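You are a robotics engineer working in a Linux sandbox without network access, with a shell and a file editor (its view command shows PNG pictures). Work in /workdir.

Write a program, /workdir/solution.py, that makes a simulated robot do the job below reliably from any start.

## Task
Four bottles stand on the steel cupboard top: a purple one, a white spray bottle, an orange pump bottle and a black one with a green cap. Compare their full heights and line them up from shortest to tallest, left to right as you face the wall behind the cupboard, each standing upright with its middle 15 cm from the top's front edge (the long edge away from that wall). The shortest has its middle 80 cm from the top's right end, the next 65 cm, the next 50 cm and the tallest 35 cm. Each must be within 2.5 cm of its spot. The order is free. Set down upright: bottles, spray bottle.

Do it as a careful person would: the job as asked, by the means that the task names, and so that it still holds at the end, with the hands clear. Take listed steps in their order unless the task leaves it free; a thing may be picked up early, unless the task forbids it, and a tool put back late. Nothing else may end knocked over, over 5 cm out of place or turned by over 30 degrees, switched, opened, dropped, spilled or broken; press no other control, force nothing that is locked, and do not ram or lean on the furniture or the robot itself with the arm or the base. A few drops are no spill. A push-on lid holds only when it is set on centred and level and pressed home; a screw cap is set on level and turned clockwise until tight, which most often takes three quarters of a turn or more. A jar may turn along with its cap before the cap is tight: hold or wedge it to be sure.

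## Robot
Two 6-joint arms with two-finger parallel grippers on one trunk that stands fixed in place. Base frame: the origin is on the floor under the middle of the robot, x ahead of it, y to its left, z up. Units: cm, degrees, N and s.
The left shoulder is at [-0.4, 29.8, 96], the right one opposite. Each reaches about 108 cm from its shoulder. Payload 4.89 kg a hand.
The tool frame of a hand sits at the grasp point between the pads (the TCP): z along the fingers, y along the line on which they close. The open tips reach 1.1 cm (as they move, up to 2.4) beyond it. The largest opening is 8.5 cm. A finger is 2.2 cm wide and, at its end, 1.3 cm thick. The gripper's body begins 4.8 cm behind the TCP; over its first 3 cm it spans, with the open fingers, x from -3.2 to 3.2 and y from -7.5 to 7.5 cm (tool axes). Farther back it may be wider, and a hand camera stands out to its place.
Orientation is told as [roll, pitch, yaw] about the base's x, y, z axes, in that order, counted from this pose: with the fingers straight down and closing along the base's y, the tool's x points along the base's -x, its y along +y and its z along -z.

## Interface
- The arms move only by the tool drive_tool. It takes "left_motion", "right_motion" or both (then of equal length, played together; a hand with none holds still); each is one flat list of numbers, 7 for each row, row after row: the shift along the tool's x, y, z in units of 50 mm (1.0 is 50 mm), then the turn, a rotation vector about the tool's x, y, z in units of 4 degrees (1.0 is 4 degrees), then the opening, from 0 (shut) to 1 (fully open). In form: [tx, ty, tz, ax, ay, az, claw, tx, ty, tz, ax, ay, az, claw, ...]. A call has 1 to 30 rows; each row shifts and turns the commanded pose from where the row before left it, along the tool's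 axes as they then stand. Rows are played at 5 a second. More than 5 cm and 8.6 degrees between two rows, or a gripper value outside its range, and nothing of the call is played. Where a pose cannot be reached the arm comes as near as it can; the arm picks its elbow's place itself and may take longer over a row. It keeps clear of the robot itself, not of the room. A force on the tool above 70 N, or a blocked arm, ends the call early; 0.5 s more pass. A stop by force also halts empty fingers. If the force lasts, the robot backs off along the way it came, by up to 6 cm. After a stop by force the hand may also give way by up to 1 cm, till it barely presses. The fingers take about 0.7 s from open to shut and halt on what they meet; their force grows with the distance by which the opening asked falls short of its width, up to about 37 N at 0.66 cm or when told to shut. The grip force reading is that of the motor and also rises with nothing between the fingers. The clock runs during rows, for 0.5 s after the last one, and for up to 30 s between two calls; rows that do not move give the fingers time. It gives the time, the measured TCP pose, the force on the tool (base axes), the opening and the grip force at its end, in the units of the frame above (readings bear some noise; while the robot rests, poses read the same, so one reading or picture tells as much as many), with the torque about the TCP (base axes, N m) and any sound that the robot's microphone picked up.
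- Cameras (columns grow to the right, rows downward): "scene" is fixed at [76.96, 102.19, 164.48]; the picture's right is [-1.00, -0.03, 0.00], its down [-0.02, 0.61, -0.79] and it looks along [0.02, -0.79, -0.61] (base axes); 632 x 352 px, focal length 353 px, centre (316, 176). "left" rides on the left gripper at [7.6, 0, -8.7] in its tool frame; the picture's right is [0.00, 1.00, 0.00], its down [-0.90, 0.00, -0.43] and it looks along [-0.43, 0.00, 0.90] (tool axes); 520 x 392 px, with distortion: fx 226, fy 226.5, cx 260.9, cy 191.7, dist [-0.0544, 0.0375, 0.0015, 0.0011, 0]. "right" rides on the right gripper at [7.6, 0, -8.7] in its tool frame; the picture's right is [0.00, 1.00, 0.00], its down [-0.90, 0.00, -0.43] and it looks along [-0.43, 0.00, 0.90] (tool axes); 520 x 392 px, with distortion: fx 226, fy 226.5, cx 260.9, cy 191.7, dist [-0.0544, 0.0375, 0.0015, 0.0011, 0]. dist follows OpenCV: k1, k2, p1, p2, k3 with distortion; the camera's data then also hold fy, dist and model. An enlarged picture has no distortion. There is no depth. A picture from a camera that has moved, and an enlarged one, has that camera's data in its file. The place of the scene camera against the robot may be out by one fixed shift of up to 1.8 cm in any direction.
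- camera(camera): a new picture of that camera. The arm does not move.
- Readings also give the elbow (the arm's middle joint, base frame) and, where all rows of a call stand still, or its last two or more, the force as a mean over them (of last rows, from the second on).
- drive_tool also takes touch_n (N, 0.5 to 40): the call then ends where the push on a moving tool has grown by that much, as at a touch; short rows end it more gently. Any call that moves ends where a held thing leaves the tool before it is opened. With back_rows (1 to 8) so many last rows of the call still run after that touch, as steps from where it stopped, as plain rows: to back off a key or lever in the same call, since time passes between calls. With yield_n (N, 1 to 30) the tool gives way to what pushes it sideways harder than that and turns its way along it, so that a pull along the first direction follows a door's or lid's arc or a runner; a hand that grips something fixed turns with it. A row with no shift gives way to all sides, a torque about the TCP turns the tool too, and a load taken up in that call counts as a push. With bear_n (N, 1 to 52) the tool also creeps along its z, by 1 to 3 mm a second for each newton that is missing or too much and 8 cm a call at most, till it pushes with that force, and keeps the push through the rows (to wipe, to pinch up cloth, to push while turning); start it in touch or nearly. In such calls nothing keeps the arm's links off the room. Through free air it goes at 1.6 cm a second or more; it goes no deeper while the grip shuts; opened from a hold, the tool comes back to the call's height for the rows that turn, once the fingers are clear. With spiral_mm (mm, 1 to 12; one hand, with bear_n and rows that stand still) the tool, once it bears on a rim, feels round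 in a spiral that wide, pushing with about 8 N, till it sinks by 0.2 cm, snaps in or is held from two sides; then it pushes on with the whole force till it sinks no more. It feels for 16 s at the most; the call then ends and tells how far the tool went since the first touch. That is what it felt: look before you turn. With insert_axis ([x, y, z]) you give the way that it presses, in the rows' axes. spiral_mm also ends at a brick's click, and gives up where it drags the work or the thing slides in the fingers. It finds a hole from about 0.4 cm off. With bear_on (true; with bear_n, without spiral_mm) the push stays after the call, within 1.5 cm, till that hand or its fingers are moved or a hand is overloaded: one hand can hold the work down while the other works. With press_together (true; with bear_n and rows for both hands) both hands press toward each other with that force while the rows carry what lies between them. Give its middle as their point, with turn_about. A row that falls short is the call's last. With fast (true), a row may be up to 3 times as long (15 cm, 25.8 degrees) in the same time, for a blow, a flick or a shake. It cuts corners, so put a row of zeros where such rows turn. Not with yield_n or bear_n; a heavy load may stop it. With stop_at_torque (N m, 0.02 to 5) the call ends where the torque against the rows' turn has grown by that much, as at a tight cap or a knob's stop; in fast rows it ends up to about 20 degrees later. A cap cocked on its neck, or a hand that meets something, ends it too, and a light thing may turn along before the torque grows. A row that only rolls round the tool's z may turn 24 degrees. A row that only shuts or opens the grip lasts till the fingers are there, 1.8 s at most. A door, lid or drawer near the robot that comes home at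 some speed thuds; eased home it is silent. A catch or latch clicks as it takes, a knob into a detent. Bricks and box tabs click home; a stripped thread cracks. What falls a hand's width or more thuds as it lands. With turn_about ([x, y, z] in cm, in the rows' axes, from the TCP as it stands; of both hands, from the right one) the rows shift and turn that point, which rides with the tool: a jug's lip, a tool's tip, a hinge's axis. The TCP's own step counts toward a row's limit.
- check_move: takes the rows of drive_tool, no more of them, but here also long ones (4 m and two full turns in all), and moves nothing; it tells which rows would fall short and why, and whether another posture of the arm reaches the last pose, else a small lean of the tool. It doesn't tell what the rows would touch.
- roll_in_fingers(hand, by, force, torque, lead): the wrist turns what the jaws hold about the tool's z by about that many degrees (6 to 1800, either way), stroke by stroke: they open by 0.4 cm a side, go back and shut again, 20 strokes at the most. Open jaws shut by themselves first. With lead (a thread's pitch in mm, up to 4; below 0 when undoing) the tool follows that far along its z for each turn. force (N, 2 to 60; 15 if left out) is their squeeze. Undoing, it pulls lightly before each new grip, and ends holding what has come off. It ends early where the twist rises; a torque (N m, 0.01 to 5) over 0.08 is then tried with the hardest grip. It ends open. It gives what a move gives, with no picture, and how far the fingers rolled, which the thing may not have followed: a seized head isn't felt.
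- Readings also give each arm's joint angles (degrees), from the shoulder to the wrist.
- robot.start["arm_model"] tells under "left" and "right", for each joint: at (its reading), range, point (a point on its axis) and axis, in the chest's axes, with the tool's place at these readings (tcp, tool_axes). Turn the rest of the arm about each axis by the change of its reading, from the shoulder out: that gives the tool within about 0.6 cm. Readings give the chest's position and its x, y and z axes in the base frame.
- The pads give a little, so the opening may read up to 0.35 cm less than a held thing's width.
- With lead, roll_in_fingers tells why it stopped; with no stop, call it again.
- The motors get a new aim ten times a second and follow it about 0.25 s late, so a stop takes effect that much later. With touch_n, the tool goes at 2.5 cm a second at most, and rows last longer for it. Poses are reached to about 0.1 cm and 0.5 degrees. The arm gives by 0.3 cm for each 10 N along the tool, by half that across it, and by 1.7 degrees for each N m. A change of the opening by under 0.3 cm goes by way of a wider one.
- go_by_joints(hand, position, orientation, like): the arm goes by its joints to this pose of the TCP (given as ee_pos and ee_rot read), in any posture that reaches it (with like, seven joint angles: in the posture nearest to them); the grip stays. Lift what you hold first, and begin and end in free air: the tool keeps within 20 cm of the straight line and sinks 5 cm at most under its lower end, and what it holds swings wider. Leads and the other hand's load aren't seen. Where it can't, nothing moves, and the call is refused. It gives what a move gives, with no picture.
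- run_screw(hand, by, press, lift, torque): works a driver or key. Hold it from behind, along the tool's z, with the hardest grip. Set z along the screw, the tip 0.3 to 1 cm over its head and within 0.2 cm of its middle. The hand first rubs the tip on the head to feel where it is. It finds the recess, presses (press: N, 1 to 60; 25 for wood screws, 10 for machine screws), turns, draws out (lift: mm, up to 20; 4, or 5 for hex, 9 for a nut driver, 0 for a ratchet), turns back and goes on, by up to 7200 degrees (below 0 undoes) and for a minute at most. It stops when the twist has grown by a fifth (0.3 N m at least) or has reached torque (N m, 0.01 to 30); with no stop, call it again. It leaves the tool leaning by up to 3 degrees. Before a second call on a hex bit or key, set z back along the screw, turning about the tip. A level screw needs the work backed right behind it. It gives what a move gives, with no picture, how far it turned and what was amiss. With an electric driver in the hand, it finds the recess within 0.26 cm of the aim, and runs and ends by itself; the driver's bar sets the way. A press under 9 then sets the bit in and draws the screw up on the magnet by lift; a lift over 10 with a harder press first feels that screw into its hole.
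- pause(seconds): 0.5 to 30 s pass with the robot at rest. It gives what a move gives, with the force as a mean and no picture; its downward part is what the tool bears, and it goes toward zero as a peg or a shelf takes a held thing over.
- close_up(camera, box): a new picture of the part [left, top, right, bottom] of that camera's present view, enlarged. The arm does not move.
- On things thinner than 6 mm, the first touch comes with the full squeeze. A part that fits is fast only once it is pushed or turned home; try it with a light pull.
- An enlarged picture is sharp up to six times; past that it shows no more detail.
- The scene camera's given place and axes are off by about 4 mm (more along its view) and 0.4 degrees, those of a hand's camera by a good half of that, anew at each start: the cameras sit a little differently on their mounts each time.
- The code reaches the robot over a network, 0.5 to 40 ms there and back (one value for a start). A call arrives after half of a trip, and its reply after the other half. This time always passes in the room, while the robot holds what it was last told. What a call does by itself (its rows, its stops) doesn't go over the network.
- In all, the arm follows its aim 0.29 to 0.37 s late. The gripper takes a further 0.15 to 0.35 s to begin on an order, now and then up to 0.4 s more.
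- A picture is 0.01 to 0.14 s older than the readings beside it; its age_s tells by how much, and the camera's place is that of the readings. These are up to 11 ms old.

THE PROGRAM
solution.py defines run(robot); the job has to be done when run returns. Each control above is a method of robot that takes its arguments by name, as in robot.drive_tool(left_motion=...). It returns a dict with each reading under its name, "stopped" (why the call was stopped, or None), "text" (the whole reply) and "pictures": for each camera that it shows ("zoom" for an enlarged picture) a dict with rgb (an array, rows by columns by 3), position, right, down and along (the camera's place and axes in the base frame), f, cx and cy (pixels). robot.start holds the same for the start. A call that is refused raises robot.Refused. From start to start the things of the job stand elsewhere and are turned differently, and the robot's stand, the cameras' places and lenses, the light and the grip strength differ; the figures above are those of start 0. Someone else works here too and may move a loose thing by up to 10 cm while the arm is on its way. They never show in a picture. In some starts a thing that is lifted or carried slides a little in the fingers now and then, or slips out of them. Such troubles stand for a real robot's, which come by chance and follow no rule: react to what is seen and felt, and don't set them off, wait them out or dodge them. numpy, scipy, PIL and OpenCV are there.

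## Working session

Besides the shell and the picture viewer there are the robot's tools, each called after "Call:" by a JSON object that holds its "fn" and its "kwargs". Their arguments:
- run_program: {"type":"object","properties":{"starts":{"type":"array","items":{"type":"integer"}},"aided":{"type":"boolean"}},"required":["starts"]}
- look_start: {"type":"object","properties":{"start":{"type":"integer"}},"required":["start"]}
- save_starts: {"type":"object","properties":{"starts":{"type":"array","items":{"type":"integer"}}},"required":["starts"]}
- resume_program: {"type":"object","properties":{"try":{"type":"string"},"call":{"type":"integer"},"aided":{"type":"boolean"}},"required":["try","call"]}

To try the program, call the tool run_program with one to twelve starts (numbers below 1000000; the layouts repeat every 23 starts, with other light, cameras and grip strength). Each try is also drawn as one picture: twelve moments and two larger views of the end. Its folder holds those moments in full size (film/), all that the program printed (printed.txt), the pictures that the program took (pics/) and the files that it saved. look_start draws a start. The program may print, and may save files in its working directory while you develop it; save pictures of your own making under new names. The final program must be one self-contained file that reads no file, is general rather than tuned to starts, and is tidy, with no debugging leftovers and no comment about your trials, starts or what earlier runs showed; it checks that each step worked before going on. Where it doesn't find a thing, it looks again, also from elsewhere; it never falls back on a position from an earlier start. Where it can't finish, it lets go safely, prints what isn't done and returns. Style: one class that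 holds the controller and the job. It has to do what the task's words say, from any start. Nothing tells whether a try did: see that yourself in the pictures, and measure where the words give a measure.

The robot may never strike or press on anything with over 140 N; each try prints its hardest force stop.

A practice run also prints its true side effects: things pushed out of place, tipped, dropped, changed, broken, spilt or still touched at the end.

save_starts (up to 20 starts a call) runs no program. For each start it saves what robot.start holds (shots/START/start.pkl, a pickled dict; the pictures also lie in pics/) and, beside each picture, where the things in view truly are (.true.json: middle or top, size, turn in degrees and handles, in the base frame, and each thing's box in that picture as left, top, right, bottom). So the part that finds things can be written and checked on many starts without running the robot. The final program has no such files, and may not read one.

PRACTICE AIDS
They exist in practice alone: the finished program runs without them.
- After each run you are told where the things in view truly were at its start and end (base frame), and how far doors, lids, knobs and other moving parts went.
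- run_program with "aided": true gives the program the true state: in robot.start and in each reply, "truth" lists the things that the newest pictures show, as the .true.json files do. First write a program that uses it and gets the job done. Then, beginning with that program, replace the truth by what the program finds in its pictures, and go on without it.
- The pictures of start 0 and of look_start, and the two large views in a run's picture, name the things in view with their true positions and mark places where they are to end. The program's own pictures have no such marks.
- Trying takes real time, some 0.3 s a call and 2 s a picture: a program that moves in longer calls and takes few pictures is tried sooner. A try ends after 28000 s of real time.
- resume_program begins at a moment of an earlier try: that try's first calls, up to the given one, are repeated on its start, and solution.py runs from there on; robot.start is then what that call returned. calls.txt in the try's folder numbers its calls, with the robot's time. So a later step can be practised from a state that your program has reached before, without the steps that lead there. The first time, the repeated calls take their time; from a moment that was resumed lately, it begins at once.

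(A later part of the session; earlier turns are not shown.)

```bash
cd /workdir && cat src/f_job.py src/dev_trace.py; cat ed.py
```

```text
    # ---------------------------------------------------------------- keeping track

    @staticmethod
    def place_of(stance):
        return float(stance[0]), float(stance[1]), float(stance[3])

    @staticmethod
    def apart(first, second):
        return np.hypot(first[0] - second[0], first[1] - second[1])

    def shows(self, name, stance, views, share=0.12):
        """Whether the views bear the stance out, with at least this share of the thing to be seen."""
        pro, contra, total = self.match(name, stance[None], views)[:, 0]
        return pro > max(contra, share * total, 50.0)

    def tour(self, hand, stations, shift=0.0):
        """Views from stations over the top, shifted along it; the hand ends at its survey station."""
        views = []
        for station in stations:
            self.travel(hand, self.station(hand, station) + np.array([0.4, SIDE[hand], 0, 0, 0, 0]) * shift)
            self.call("pause", seconds=0.5)
            views.append(self.look(hand))
        self.travel(hand, self.station(hand, "survey"))
        return views

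    def locate(self, views):
        """The stances of the things that the views show anywhere on the top.

        Each is sought twice, the second time with all the others known.
        """
        stances = {}
        for name in 2 * list(THINGS):
            own = self.without_others(name, stances, views)
            if name in stances:
                stances[name] = self.search(name, own, stances[name], (12.0, 12.0))
            else:
                stances[name] = self.search(name, own, self.spot(self.length / 2, 30.0), (28.0, self.length / 2 - 2))
            if not self.shows(name, stances[name], own):
                del stances[name]
        return stances

    def take_stock(self):
        """Measure the top and the bottles' heights, and give each bottle its spot."""
        for hand in SIDE:
            self.travel(hand, self.at_height(hand, TRAVEL_HEIGHT + 5))
        for hand in SIDE:
            self.travel(hand, self.station(hand, "wall"))
            self.calibrate(hand, self.picture(hand))
        views = [view for hand in SIDE for view in self.tour(hand, ["survey"])]
        for shift in (0.0, 7.0, -7.0):
            pairs = [self.tour(hand, ["over_edge", "before_edge"], shift) for hand in SIDE]
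            views += pairs[0] + pairs[1]
            stances = self.locate(views)
            if not stances.keys() >= set(BOTTLES):
                continue
            level = np.median([self.refine(name, stances[name], views, (0.5, 0.5, 1, 0, 0))[2] for name in BOTTLES])
            # Furniture comes in round heights: take one where the measurement allows it.
            self.top = min(5.0 * round(level / 5), level, key=lambda top: abs(top - level) > 0.8)
            if self.find_edges(pairs):
                break
        else:
            raise RuntimeError("the four bottles and the top's edges could not all be found")
        self.places = {name: self.place_of(stance) for name, stance in stances.items()}
        heights = {name: self.skins[name][0][:, 2].max()
                   * self.refine(name, self.standing(self.places[name]), views, (0.5, 0.5, 0, 0, 0.05))[4]
                   for name in BOTTLES}
        self.goals = dict(zip(sorted(BOTTLES, key=heights.get), map(self.spot, SPOTS_FROM_RIGHT)))
        print("Heights:", ", ".join(f"{name} {heights[name]:.1f} cm" for name in self.goals))

    def survey(self):
        """Bring the places up to date. If a bottle doesn't show at its place, look from further stations too.

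        A known place was measured from nearer, so it is kept unless the thing has clearly left it.
        """
        for hand in SIDE:
            self.travel(hand, self.station(hand, "survey"))
        views = []
        for stations in (["survey"], ["aside", "before_edge"]):
            views += [view for hand in SIDE for view in self.tour(hand, stations)]
            stances = self.locate(views)
            self.unseen = set(BOTTLES) - stances.keys()
            moved = {name: self.place_of(stance) for name, stance in stances.items()
                     if name not in self.places or self.apart(stance, self.places[name]) > 1.5}
            if not self.unseen and moved.keys().isdisjoint(BOTTLES):
                break
        self.places.update(moved)

    def sight(self, move, distance):
        """The bottle's place as the working hand sees it from this distance, or None if it isn't there."""
        name = move.name
        views = [self.look(move.hand, white=distance > (1.0 if name == "spray" else 6.0))]
        spread = (0.7, 0.7, 0, 8.0 * (name != "black" and distance > 0), 0)
        stance = self.refine(name, self.standing(self.places[name]), views, spread)
        near_enough = self.apart(stance, self.places[name]) < (2.5 if distance else 1.2)
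        return self.place_of(stance) if near_enough and self.shows(name, stance, views, 0.1 if distance else 0.0) else None

    def others(self, move):
        return {name: place for name, place in self.places.items() if name != move.name}

    def others_stay(self, move, lift=0.0):
        """Check with the idle hand's camera that none of the other bottles has been moved.

        The next survey settles any doubt, so each place is doubted only once.
        """
        views = [self.look(OTHER[move.hand], white=False)]
        stances = {name: self.standing(place) for name, place in self.places.items()}
        stances[move.name][2] += lift
        for name in BOTTLES:
            if name != move.name and self.places[name] not in self.doubted:
                own = self.without_others(name, stances, views)
                pro, contra, _ = self.match(name, stances[name][None], own)[:, 0]
                if contra > max(pro, 20.0):
                    stance = self.search(name, own, stances[name], (12.0, 12.0))
                    if self.apart(stance, stances[name]) > 3.0 and self.shows(name, stance, own, 0.0):
                        self.doubted.add(self.places[name])
                        print(f"The {name} bottle seems to have been moved.")
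                        return False
        return True

    def hang(self, move, twist):
        """How much lower than by its grip the bottle seems to hang in the fingers."""
        x, y, z, _, yaw, _ = self.pose[move.hand]
        drops = np.arange(-1.5, 5.0, 0.1)
        stances = [x, y, z - THINGS[move.name]["grips"][move.tilt], yaw + twist, 1.0] - np.outer(drops, np.eye(5)[2])
        pro, contra, _ = self.match(move.name, stances, [self.look(move.hand, white=False)])
        return drops[np.argmax(pro - contra)]

    # ---------------------------------------------------------------- handling

    def closing(self, move):
        """The poses from the way in to the grip, at the hand's place. Under a trigger the fingers rise as they narrow."""
        thing = THINGS[move.name]
        steps = [(thing["dip"], thing["gap"])]
        if thing["dip"]:
            steps += [(thing["dip"] / 2, thing["width"] + 1.45), (0.0, thing["width"] + 1.0)]
        return [self.at_height(move.hand, thing["grips"][move.tilt] - dip, gap) for dip, gap in steps]

    def approach(self, move):
        """Bring the fingers round the bottle, looking after each step. False if anything isn't as planned."""
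        def way(distance):
            return self.way_in(move.hand, move.name, self.places[move.name], move.tilt, move.yaw, distance)

        if not (self.move(move.hand, way(move.run_up)[1]) and self.others_stay(move)):
            return False
        for distance in LOOKS[LOOKS.index(move.run_up):]:
            if not (self.move(move.hand, way(distance)[2], 1.2 + 0.08 * distance) and self.others_stay(move)):
                return False
            place = self.sight(move, distance)
            if place is None:
                return False
            if distance:
                self.places[move.name] = place
                if not (self.suits(move.name, place, move.yaw, 10.0) and self.move(move.hand, way(distance)[2], 1.0)):
                    return False
        return all(self.move(move.hand, pose, 0.3) for pose in self.closing(move))

    def held_place(self, hand, twist):
        x, y, _, _, yaw, _ = map(float, self.pose[hand])
        return x, y, yaw + twist

    def holds(self, move):
        return self.state[move.hand + "_finger_gap"] > 1.5

    def set_down(self, move):
        """Lower the bottle till the top bears it, slacken the fingers and bring them back to the height of the grip.

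        Returns how far the bottle had slid, or None if it has left the fingers.
        """
        hand, height = move.hand, THINGS[move.name]["grips"][move.tilt]
        self.call("pause", seconds=1.0)
        if self.holds(move):
            self.move(hand, self.at_height(hand, height - 1.5), 0.4, touch_n=2.0)
            self.call("pause", seconds=1.0)
        if not self.holds(move):
            return None
        slid, slack = self.pose[hand][2] - self.top - height, self.closing(move)[-1]
        self.set_gap(hand, slack[5])
        self.move(hand, slack, 0.4, touch_n=12.0)
        return slid

    def carry(self, move):
        """Grip the bottle, carry it low over the top to its target and set it down. True if it stands there.

        Whenever it slides, it is set down, gripped anew and carried on.
        """
        hand, name = move.hand, move.name
        twist = self.places[name][2] - move.yaw
        start = self.grip_pose(name, self.places[name], move.tilt, move.yaw)
        legs = list(self.sample(self.straighten(hand, name, twist, [start] + move.carry, self.others(move)), 14.0)[1:])
        for _ in range(8):
            self.set_gap(hand, 0.0)
            if abs(self.state[hand + "_finger_gap"] - THINGS[name]["width"]) > 1.1:
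                self.set_gap(hand, self.closing(move)[-1][5])
                break
            self.unsettled.add(name)
            hang, clear = self.hang(move, twist), True
            steady = self.move(hand, self.at_height(hand, THINGS[name]["grips"][move.tilt] + LIFT), 0.8)
            while steady and legs:
                self.places[name] = self.held_place(hand, twist)
                clear = self.others_stay(move, LIFT)
                steady = (clear and self.hang(move, twist) < hang + SLIDE
                          and self.move(hand, np.append(legs[0][:5] + [0, 0, LIFT, 0, 0], 0.0), 1.0, touch_n=2.0))
                legs = legs[1:] if steady else legs
            slid = self.set_down(move)
            self.places[name] = self.held_place(hand, twist)
            if slid is None:
                print(f"The {name} bottle has slipped out of the fingers.")
                return False
            if slid < SLIDE:
                self.unsettled.discard(name)
            if not (clear and (legs or name in self.unsettled)):
                break
            print(f"The {name} bottle has slid in the fingers by {slid:.1f} cm; gripping it anew.")
        for pose in reversed(self.closing(move)):
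            self.move(hand, pose, 0.3)
        return not legs

    def fetch(self, move):
        """Make one move of the plan and clear the hand. A grip that fails twice isn't tried again."""
        hand, name = move.hand, move.name
        self.travel(OTHER[hand], self.station(OTHER[hand], "aside"))
        arrived = self.approach(move) and self.carry(move)
        back, standoff, above = self.way_out(hand, name)
        if self.move(hand, standoff, 1.5) or self.move(hand, standoff, 1.0, touch_n=10.0):
            if arrived and back:
                self.places[name] = self.sight(move, back) or self.places[name]
        self.move(hand, above)
        self.travel(hand, self.station(hand, "survey"))
        if not arrived and name not in self.unsettled:
            grip = (name, hand, move.tilt, move.yaw)
            (self.barred if grip in self.failed else self.failed).add(grip)

    # ---------------------------------------------------------------- the job

    def pending(self):
        return [name for name, goal in self.goals.items()
                if name in self.unsettled | self.unseen or self.apart(self.places[name], goal) > TOLERANCE]

    def run(self):
        try:
            self.take_stock()
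            for _ in range(20):
                moves = self.plan([name for name in self.pending() if name not in self.unseen])
                if not moves:
                    break
                self.fetch(moves[0])
                self.survey()
        except (RuntimeError, self.robot.Refused) as trouble:
            print(f"Stopped: {trouble}.")
        left = self.pending() if self.goals else BOTTLES
        print(f"Not done: {', '.join(left)} not set upright on its spot." if left else "The bottles stand in their row.")


def run(robot):
    BottleRow(robot).run()


import pickle, time, traceback
NAMES={'hand wash bottle':'pump','black disinfectant bottle':'black','bathroom cleaner bottle':'purple','spray bottle':'spray'}
class Dev(BottleRow):
    def __init__(s,robot):
        s.T={}; s.log=[]; s.tag='stock'; s.held=None; super().__init__(robot); s.upd(robot.start)
    def upd(s,rep):
        for t in rep.get('truth',[]):
            old=s.T.get(t['name'])
            if old and t['name'] in NAMES and NAMES[t['name']]!=s.held and np.linalg.norm(np.subtract(old['centre'],t['centre']))>0.6:
                print('   !!! TRULY MOVED',t['name'],old['centre'],old['yaw'],'->',t['centre'],t['yaw'],t['tilt'],s.tag,s.state['time'])
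            s.T[t['name']]=t
    def err(s,n,place):
        t=[s.T[k] for k,v in NAMES.items() if v==n and k in s.T]
        if not t or place is None: return str(None if place is None else np.round(place,1))
        t=t[0]; dy=0 if n=='black' else (place[2]-t['yaw']+90+90)%180-90
        return 'e(%.1f %.1f %.0f)'%(place[0]-t['centre'][0],place[1]-t['centre'][1],dy)+(' tilt%d'%t['tilt'] if t['tilt']>1 else '')
    def picture(s,hand):
        rep=s.robot.camera(camera=hand); pic=dict(rep['pictures'][hand]); s.upd(rep)
        s.log.append(dict(tag=s.tag,cam=hand,pic={k:v for k,v in pic.items() if k!='rgb'},png=cv2.imencode('.png',pic['rgb'])[1],truth=dict(s.T),seen=[t['name'] for t in rep.get('truth',[])],pose={h:s.pose[h].copy() for h in SIDE},places=dict(s.places),gap={h:s.state[h+'_finger_gap'] for h in SIDE}))
        return pic
    def call(s,control,**a):
        r=super().call(control,**a)
        if r and "row's line" not in r: print('   !!! STOP',s.tag,r[:200])
        return r
    def move(s,hand,goal,step=3.5,**o):
        r=super().move(hand,goal,step,**o)
        if not r and not o: print('   !!! SHORT',s.tag,np.round(goal,1),np.round(s.pose[hand],1))
        return r
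    def take_stock(s):
        super().take_stock(); t=s.T.get('steel cupboard top')
        print('STOCK top',s.top,'corner',np.round(s.corner,1),np.round(s.corner-[t['top'][0]-30.2,t['top'][1]-60],1) if t else '','ang %.2f'%np.degrees(np.arctan2(s.inward[1],s.inward[0])),s.length,{h:np.round(m,2).tolist() for h,m in s.mount.items()},[n+s.err(n,p) for n,p in s.places.items()])
    def locate(s,views):
        r=super().locate(views); print('  locate',len(views),[n+s.err(n,s.place_of(p)) for n,p in r.items()]); return r
    def survey(s): s.tag='survey'; super().survey(); s.held=None
    def fetch(s,m):
        s.tag='in:'+m.name; print('MOVE t=%s'%s.state['time'],m.name,m.hand,m.tilt,m.yaw,m.run_up,'cost %.0f'%m.cost,np.round(s.places[m.name],1),'->',np.round(m.carry[-1][[0,1,4]],1)); super().fetch(m)
    def approach(s,m):
        r=super().approach(m)
        if not r: print('   !!! ABORT')
        return r
    def shows(s,n,st,V,*a):
        s.last=s.match(n,st[None],V)[:,0]; s.laststance=st; return super().shows(n,st,V,*a)
    def sight(s,m,d):
        old=s.places[m.name]; r=super().sight(m,d); s.log[-1]['d']=d; p,c,t=s.last
        print('   sight',d,s.err(m.name,s.place_of(s.laststance)),'shift %.1f'%s.apart(old,s.laststance),'p %.2f c %.2f pro %.0f'%(p/max(t,1),c/max(t,1),p),'' if r else '!!! NONE'); return r
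    def carry(s,m): s.tag='carry:'+m.name; s.held=m.name; r=super().carry(m); s.tag='out:'+m.name; return r
    def hang(s,m,tw):
        r=super().hang(m,tw); t=[s.T[k] for k,v in NAMES.items() if v==m.name and k in s.T]
        print('   hang %.1f'%r,'gap',s.state[m.hand+'_finger_gap'],'Fz',s.state[m.hand+'_wrist_force'][2],('true %.1f'%(s.pose[m.hand][2]-THINGS[m.name]['grips'][m.tilt]-t[0]['foot_top_z'][0])+' '+s.err(m.name,(*s.pose[m.hand][:2],s.pose[m.hand][4]+tw))) if t else ''); return r
    def set_down(s,m):
        r=super().set_down(m); print('   down',None if r is None else round(r,2),np.round(s.pose[m.hand][:2],1),'t',s.state['time']); return r
def run(robot):
    d=Dev(robot)
    try: d.run()
    except Exception: traceback.print_exc(); print('!!! CRASH',traceback.format_exc())
    pickle.dump(d.log,open('log.pkl','wb'))
    print('SUMMARY t',d.state['time'],'pics',len(d.log),[n+d.err(n,g) for n,g in d.goals.items()]); print((' '*99+chr(10))*40)
def sub(path, old, new):
    s=open(path).read(); assert s.count(old)==1, (path, s.count(old), old); open(path,'w').write(s.replace(old,new))
def between(path,a,b,new):
    s=open(path).read(); i=s.index(a); j=s.index(b,i); open(path,'w').write(s[:i]+new+s[j:])
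A,B,C,P,S,F,D=[f'/workdir/src/{p}.py' for p in ('a_head','b_move','c_arm','d_plan','e_see','f_job','dev_trace')]
```

Call:
{"fn": "run_program", "kwargs": {"starts": [1,2,7,11,13,14], "aided": true}}

```text
start 1: the program ran to its end; ended at 404 s after 248 calls; force stops 0; side effects: none; picture: runs/016_start1/film.png
truly, at the start (base frame, cm): hand wash bottle middle [94.2, -1.9, 96.8], turned 90.0 degrees; steel cupboard top top [84.2, 5.0, 90.0], turned -90.0 degrees; black disinfectant bottle middle [87.0, -32.5, 99.5], turned 51.0 degrees; bathroom cleaner bottle middle [109.5, 26.1, 101.5], turned 90.0 degrees; spray bottle middle [98.5, 21.9, 103.5], turned 90.0 degrees; bottle cap middle [87.0, -32.5, 108.4], turned 51.0 degrees; spray bottle trigger middle [98.5, 18.3, 112.5], turned to -0.0 degrees (shut 0.0, open 20.0)
truly, at the end (base frame, cm): hand wash bottle middle [68.9, 24.9, 96.8], turned 90.0 degrees; steel cupboard top top [84.2, 5.0, 90.0], turned -90.0 degrees; black disinfectant bottle middle [69.2, 9.8, 99.5], turned 51.0 degrees; bathroom cleaner bottle middle [69.0, -5.3, 101.5], turned 91.0 degrees; spray bottle middle [68.8, -20.2, 103.5], turned 90.0 degrees; spray bottle trigger middle [68.8, -23.8, 112.5], turned to -0.0 degrees (shut 0.0, open 20.0); hand wash bottle pump middle [68.9, 23.9, 105.8], slid to -0.0 (shut 0.0, open 1.3); bottle cap middle [69.0, -5.3, 111.6], turned 91.0 degrees; bottle cap middle [69.2, 9.8, 108.4], turned 51.0 degrees
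truly, parts that move: spray bottle trigger turns from 0 (shut) to 20 (open) degrees: -0 at the start, -0 to -0 on the way, -0 at the end; hand wash bottle pump slides from 0 (shut) to 13 (open) mm: -0 at the start, -0 to -0 on the way, -0 at the end; left steel cupboard sliding door slides from 0 (shut) to 440 (open) mm: 0 at the start, 0 to 0 on the way, 0 at the end

start 2: the program ran to its end; ended at 437 s after 277 calls; force stops 0; side effects: none; picture: runs/016_start2/film.png
truly, at the start (base frame, cm): hand wash bottle middle [101.6, -19.6, 96.8], turned 90.0 degrees; steel cupboard top top [84.2, 5.0, 90.0], turned -90.0 degrees; black disinfectant bottle middle [81.5, -15.6, 99.5], turned 72.0 degrees; bathroom cleaner bottle middle [85.0, 36.8, 101.5], turned 90.0 degrees; spray bottle middle [89.0, 8.4, 103.5], turned 90.0 degrees; bottle cap middle [81.5, -15.6, 108.4], turned 72.0 degrees; bottle cap middle [85.0, 36.8, 111.6], turned 90.0 degrees
truly, at the end (base frame, cm): hand wash bottle middle [68.9, 24.9, 96.8], turned 90.0 degrees; steel cupboard top top [84.2, 5.0, 90.0], turned -90.0 degrees; black disinfectant bottle middle [68.8, 10.0, 99.5], turned 87.0 degrees; bathroom cleaner bottle middle [69.3, -5.1, 101.5], turned 90.0 degrees; spray bottle middle [68.8, -19.9, 103.5], turned 90.0 degrees; spray bottle trigger middle [68.8, -23.6, 112.5], turned to -0.0 degrees (shut 0.0, open 20.0); hand wash bottle pump middle [68.9, 23.9, 105.8], slid to -0.0 (shut 0.0, open 1.3); bottle cap middle [68.8, 10.0, 108.4], turned 87.0 degrees; bottle cap middle [69.3, -5.1, 111.6], turned 90.0 degrees
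truly, parts that move: hand wash bottle pump slides from 0 (shut) to 13 (open) mm: -0 at the start, -0 to -0 on the way, -0 at the end; spray bottle trigger turns from 0 (shut) to 20 (open) degrees: -0 at the start, -0 to -0 on the way, -0 at the end; left steel cupboard sliding door slides from 0 (shut) to 440 (open) mm: 0 at the start, 0 to 0 on the way, 0 at the end

start 7: the program ran to its end; ended at 420 s after 253 calls; force stops 0; side effects: none; picture: runs/016_start7/film.png
truly, at the start (base frame, cm): hand wash bottle middle [82.3, 2.5, 96.8], turned 90.0 degrees; steel cupboard top top [84.2, 10.0, 90.0], turned -90.0 degrees; black disinfectant bottle middle [73.9, -12.0, 99.5], turned -99.0 degrees; bathroom cleaner bottle middle [108.7, 51.0, 101.5], turned 90.0 degrees; spray bottle middle [107.9, 18.5, 103.5], turned 90.0 degrees; bottle cap middle [73.9, -12.0, 108.4], turned -99.0 degrees; hand wash bottle pump middle [82.3, 1.5, 105.8], slid to -0.0 (shut 0.0, open 1.3)
truly, at the end (base frame, cm): hand wash bottle middle [69.1, 30.0, 96.8], turned 90.0 degrees; steel cupboard top top [84.2, 10.0, 90.0], turned -90.0 degrees; black disinfectant bottle middle [69.4, 14.9, 99.5], turned -100.0 degrees; bathroom cleaner bottle middle [69.4, -0.1, 101.5], turned 90.0 degrees; spray bottle middle [69.0, -14.8, 103.5], turned 90.0 degrees; spray bottle trigger middle [69.0, -18.5, 112.5], turned to -0.0 degrees (shut 0.0, open 20.0); bottle cap middle [69.4, 14.9, 108.4], turned -100.0 degrees; hand wash bottle pump middle [69.1, 29.1, 105.8], slid to -0.0 (shut 0.0, open 1.3); bottle cap middle [69.4, -0.1, 111.6], turned 90.0 degrees
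truly, parts that move: hand wash bottle pump slides from 0 (shut) to 13 (open) mm: -0 at the start, -0 to -0 on the way, -0 at the end; spray bottle trigger turns from 0 (shut) to 20 (open) degrees: -0 at the start, -0 to -0 on the way, -0 at the end; left steel cupboard sliding door slides from 0 (shut) to 440 (open) mm: 0 at the start, 0 to 0 on the way, 0 at the end

start 11: the program ran to its end; ended at 378 s after 238 calls; force stops 0; side effects: none; picture: runs/016_start11/film.png
truly, at the start (base frame, cm): hand wash bottle middle [104.0, -11.4, 96.8], turned 90.0 degrees; steel cupboard top top [84.2, 5.0, 90.0], turned -90.0 degrees; black disinfectant bottle middle [79.1, -49.1, 99.5], turned 180.0 degrees; bathroom cleaner bottle middle [79.4, 35.3, 101.5], turned 90.0 degrees; spray bottle middle [92.8, 3.9, 103.5], turned 90.0 degrees; bottle cap middle [79.1, -49.1, 108.4], turned 180.0 degrees; bottle cap middle [79.4, 35.3, 111.6], turned 90.0 degrees
truly, at the end (base frame, cm): hand wash bottle middle [69.1, 25.3, 96.8], turned 89.0 degrees; steel cupboard top top [84.2, 5.0, 90.0], turned -90.0 degrees; black disinfectant bottle middle [69.0, 10.2, 99.5], turned -180.0 degrees; bathroom cleaner bottle middle [69.1, -4.8, 101.5], turned 90.0 degrees; spray bottle middle [68.8, -19.9, 103.5], turned 90.0 degrees; spray bottle trigger middle [68.8, -23.5, 112.5], turned to -0.0 degrees (shut 0.0, open 20.0); hand wash bottle pump middle [69.0, 24.3, 105.8], slid to -0.0 (shut 0.0, open 1.3); bottle cap middle [69.0, 10.2, 108.4], turned -180.0 degrees; bottle cap middle [69.1, -4.8, 111.6], turned 90.0 degrees
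truly, parts that move: hand wash bottle pump slides from 0 (shut) to 13 (open) mm: -0 at the start, -0 to -0 on the way, -0 at the end; spray bottle trigger turns from 0 (shut) to 20 (open) degrees: -0 at the start, -0 to -0 on the way, -0 at the end; left steel cupboard sliding door slides from 0 (shut) to 440 (open) mm: 0 at the start, 0 to 0 on the way, 0 at the end

start 13: the program ran to its end; ended at 396 s after 243 calls; force stops 0; side effects: none; picture: runs/016_start13/film.png
truly, at the start (base frame, cm): hand wash bottle middle [80.8, 10.7, 96.8], turned 90.0 degrees; steel cupboard top top [84.2, 0.0, 90.0], turned -90.0 degrees; black disinfectant bottle middle [96.3, -37.4, 99.5], turned -168.0 degrees; bathroom cleaner bottle middle [100.8, 10.3, 101.5], turned 90.0 degrees; spray bottle middle [103.3, 27.7, 103.5], turned 90.0 degrees
truly, at the end (base frame, cm): hand wash bottle middle [69.2, 20.2, 96.8], turned 90.0 degrees; steel cupboard top top [84.2, 0.0, 90.0], turned -90.0 degrees; black disinfectant bottle middle [69.1, 5.3, 99.5], turned -168.0 degrees; bathroom cleaner bottle middle [68.8, -9.8, 101.5], turned 91.0 degrees; spray bottle middle [68.8, -24.8, 103.5], turned 90.0 degrees; spray bottle trigger middle [68.8, -28.4, 112.5], turned to -0.0 degrees (shut 0.0, open 20.0); bottle cap middle [68.8, -9.8, 111.6], turned 91.0 degrees; hand wash bottle pump middle [69.2, 19.2, 105.8], slid to -0.0 (shut 0.0, open 1.3); bottle cap middle [69.1, 5.3, 108.4], turned -168.0 degrees
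truly, parts that move: hand wash bottle pump slides from 0 (shut) to 13 (open) mm: -0 at the start, -0 to -0 on the way, -0 at the end; spray bottle trigger turns from 0 (shut) to 20 (open) degrees: -0 at the start, -0 to -0 on the way, -0 at the end; left steel cupboard sliding door slides from 0 (shut) to 440 (open) mm: 0 at the start, 0 to 0 on the way, 0 at the end

start 14: the program ran to its end; ended at 402 s after 254 calls; force stops 0; side effects: none; picture: runs/016_start14/film.png
truly, at the start (base frame, cm): hand wash bottle middle [90.3, -38.5, 96.8], turned 90.0 degrees; steel cupboard top top [84.2, 10.0, 90.0], turned -90.0 degrees; black disinfectant bottle middle [71.8, -44.0, 99.5], turned -91.0 degrees; bathroom cleaner bottle middle [99.1, 14.5, 101.5], turned 90.0 degrees; spray bottle middle [99.2, -8.0, 103.5], turned 90.0 degrees; bottle cap middle [71.8, -44.0, 108.4], turned -91.0 degrees
truly, at the end (base frame, cm): hand wash bottle middle [68.9, 30.0, 96.8], turned 90.0 degrees; steel cupboard top top [84.2, 10.0, 90.0], turned -90.0 degrees; black disinfectant bottle middle [68.8, 15.0, 99.5], turned -92.0 degrees; bathroom cleaner bottle middle [69.0, 0.0, 101.5], turned 90.0 degrees; spray bottle middle [68.9, -15.2, 103.5], turned 90.0 degrees; spray bottle trigger middle [68.8, -18.9, 112.5], turned to -0.0 degrees (shut 0.0, open 20.0); bottle cap middle [68.8, 15.0, 108.4], turned -92.0 degrees; hand wash bottle pump middle [68.9, 29.1, 105.8], slid to -0.0 (shut 0.0, open 1.3); bottle cap middle [69.0, 0.0, 111.6], turned 90.0 degrees
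truly, parts that move: hand wash bottle pump slides from 0 (shut) to 13 (open) mm: -0 at the start, -0 to -0 on the way, -0 at the end; spray bottle trigger turns from 0 (shut) to 20 (open) degrees: -0 at the start, -0 to -0 on the way, -0 at the end; left steel cupboard sliding door slides from 0 (shut) to 440 (open) mm: 0 at the start, 0 to 0 on the way, 0 at the end
```

```bash
cd /workdir; grep -E '!!!|The |SUMM|Not|Stopped|STOCK|Heights' runs/016_start*/printed.txt | cut -c1-260
```

```text
runs/016_start1/printed.txt:Heights: pump 16.5 cm, black 18.7 cm, purple 23.1 cm, spray 26.8 cm
runs/016_start1/printed.txt:STOCK top 90.0 corner [ 54.3 -55.2] [ 0.3 -0.2] ang -0.00 120.25 {'left': [-0.02, -0.06, 0.4], 'right': [0.09, -0.13, -0.14]} ['purplee(-0.1 -0.2 -8)', 'blacke(0.1 -0.1 0)', 'spraye(-0.4 0.1 -1)', 'pumpe(-0.2 -0.0 -1)', 'sponge[105.
runs/016_start1/printed.txt:The bottles stand in their row.
runs/016_start1/printed.txt:SUMMARY t 403.9 pics 112 ['pumpe(0.4 -0.1 0)', 'blacke(0.1 -0.1 0)', 'purplee(0.3 0.0 -1)', 'spraye(0.5 -0.1 0)']
runs/016_start11/printed.txt:Heights: pump 16.5 cm, black 18.9 cm, purple 23.3 cm, spray 26.9 cm
runs/016_start11/printed.txt:STOCK top 90.0 corner [ 54.  -54.8] [0.  0.2] ang -0.00 119.75 {'left': [-0.07, 0.05, 0.17], 'right': [0.11, -0.29, -0.2]} ['purplee(-0.2 0.1 -2)', 'blacke(-0.2 0.1 0)', 'spraye(-0.3 0.3 0)', 'pumpe(-0.2 0.1 1)', 'sponge[ 105.5   3
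runs/016_start11/printed.txt:The bottles stand in their row.
runs/016_start11/printed.txt:SUMMARY t 378.2 pics 106 ['pumpe(-0.0 -0.1 1)', 'blacke(0.0 0.1 0)', 'purplee(-0.0 0.0 0)', 'spraye(0.2 0.1 0)']
runs/016_start13/printed.txt:Heights: pump 16.8 cm, black 19.1 cm, purple 23.4 cm, spray 27.2 cm
runs/016_start13/printed.txt:STOCK top 90.0 corner [ 54.  -59.8] [0.  0.2] ang -0.00 119.5 {'left': [-0.19, 0.05, 0.38], 'right': [-0.21, 0.02, 0.36]} ['purplee(-0.7 0.2 1)', 'blacke(-0.2 0.3 0)', 'spraye(-1.0 0.3 -2)', 'pumpe(-0.4 0.1 -2)', 'sponge[ 105.2   5
runs/016_start13/printed.txt:The bottles stand in their row.
runs/016_start13/printed.txt:SUMMARY t 395.8 pics 108 ['pumpe(-0.2 0.1 0)', 'blacke(-0.0 -0.0 0)', 'purplee(0.2 0.1 -1)', 'spraye(0.2 0.1 0)']
runs/016_start14/printed.txt:Heights: pump 16.2 cm, black 18.8 cm, purple 22.9 cm, spray 26.6 cm
runs/016_start14/printed.txt:STOCK top 90.0 corner [ 54. -50.] [0. 0.] ang -0.00 119.5 {'left': [-0.08, -0.09, -0.31], 'right': [-0.12, 0.14, 0.02]} ['purplee(-0.3 -0.2 -0)', 'blacke(-0.2 -0.0 0)', 'spraye(-0.4 0.2 2)', 'pumpe(-0.4 -0.0 3)', 'sponge[ 105.4   3
runs/016_start14/printed.txt:The black bottle has slid in the fingers by 2.0 cm; gripping it anew.
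runs/016_start14/printed.txt:The bottles stand in their row.
runs/016_start14/printed.txt:SUMMARY t 401.7 pics 111 ['pumpe(0.1 0.0 0)', 'blacke(0.2 0.0 0)', 'purplee(0.0 0.0 0)', 'spraye(0.1 0.2 0)']
runs/016_start2/printed.txt:Heights: pump 16.7 cm, black 19.5 cm, purple 23.3 cm, spray 27.0 cm
runs/016_start2/printed.txt:STOCK top 90.0 corner [ 54. -55.] [0. 0.] ang -0.00 119.5 {'left': [0.02, -0.01, -0.23], 'right': [0.03, -0.16, 0.23]} ['purplee(-0.1 -0.2 -2)', 'blacke(-0.1 -0.3 0)', 'spraye(-0.4 0.0 1)', 'pumpe(-0.1 -0.3 2)', 'sponge[ 105.5   37.
runs/016_start2/printed.txt:The black bottle has slid in the fingers by 0.3 cm; gripping it anew.
runs/016_start2/printed.txt:The bottles stand in their row.
runs/016_start2/printed.txt:SUMMARY t 436.5 pics 121 ['pumpe(0.1 0.1 0)', 'blacke(0.2 0.0 0)', 'purplee(-0.2 0.1 0)', 'spraye(0.2 -0.1 0)']
runs/016_start7/printed.txt:Heights: pump 16.7 cm, black 19.5 cm, purple 23.1 cm, spray 27.0 cm
runs/016_start7/printed.txt:STOCK top 90.0 corner [ 54.3 -50. ] [0.3 0. ] ang -0.00 119.25 {'left': [0.07, 0.12, 0.33], 'right': [-0.11, -0.14, -0.31]} ['purplee(-0.2 -0.3 -2)', 'blacke(-0.1 -0.2 0)', 'spraye(-0.5 -0.1 -2)', 'pumpe(-0.2 -0.2 -0)', 'sponge[ 104
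runs/016_start7/printed.txt:The bottles stand in their row.
runs/016_start7/printed.txt:SUMMARY t 420.0 pics 114 ['pumpe(0.2 0.0 0)', 'blacke(-0.1 0.1 0)', 'purplee(-0.1 0.1 0)', 'spraye(0.3 -0.2 0)']
```

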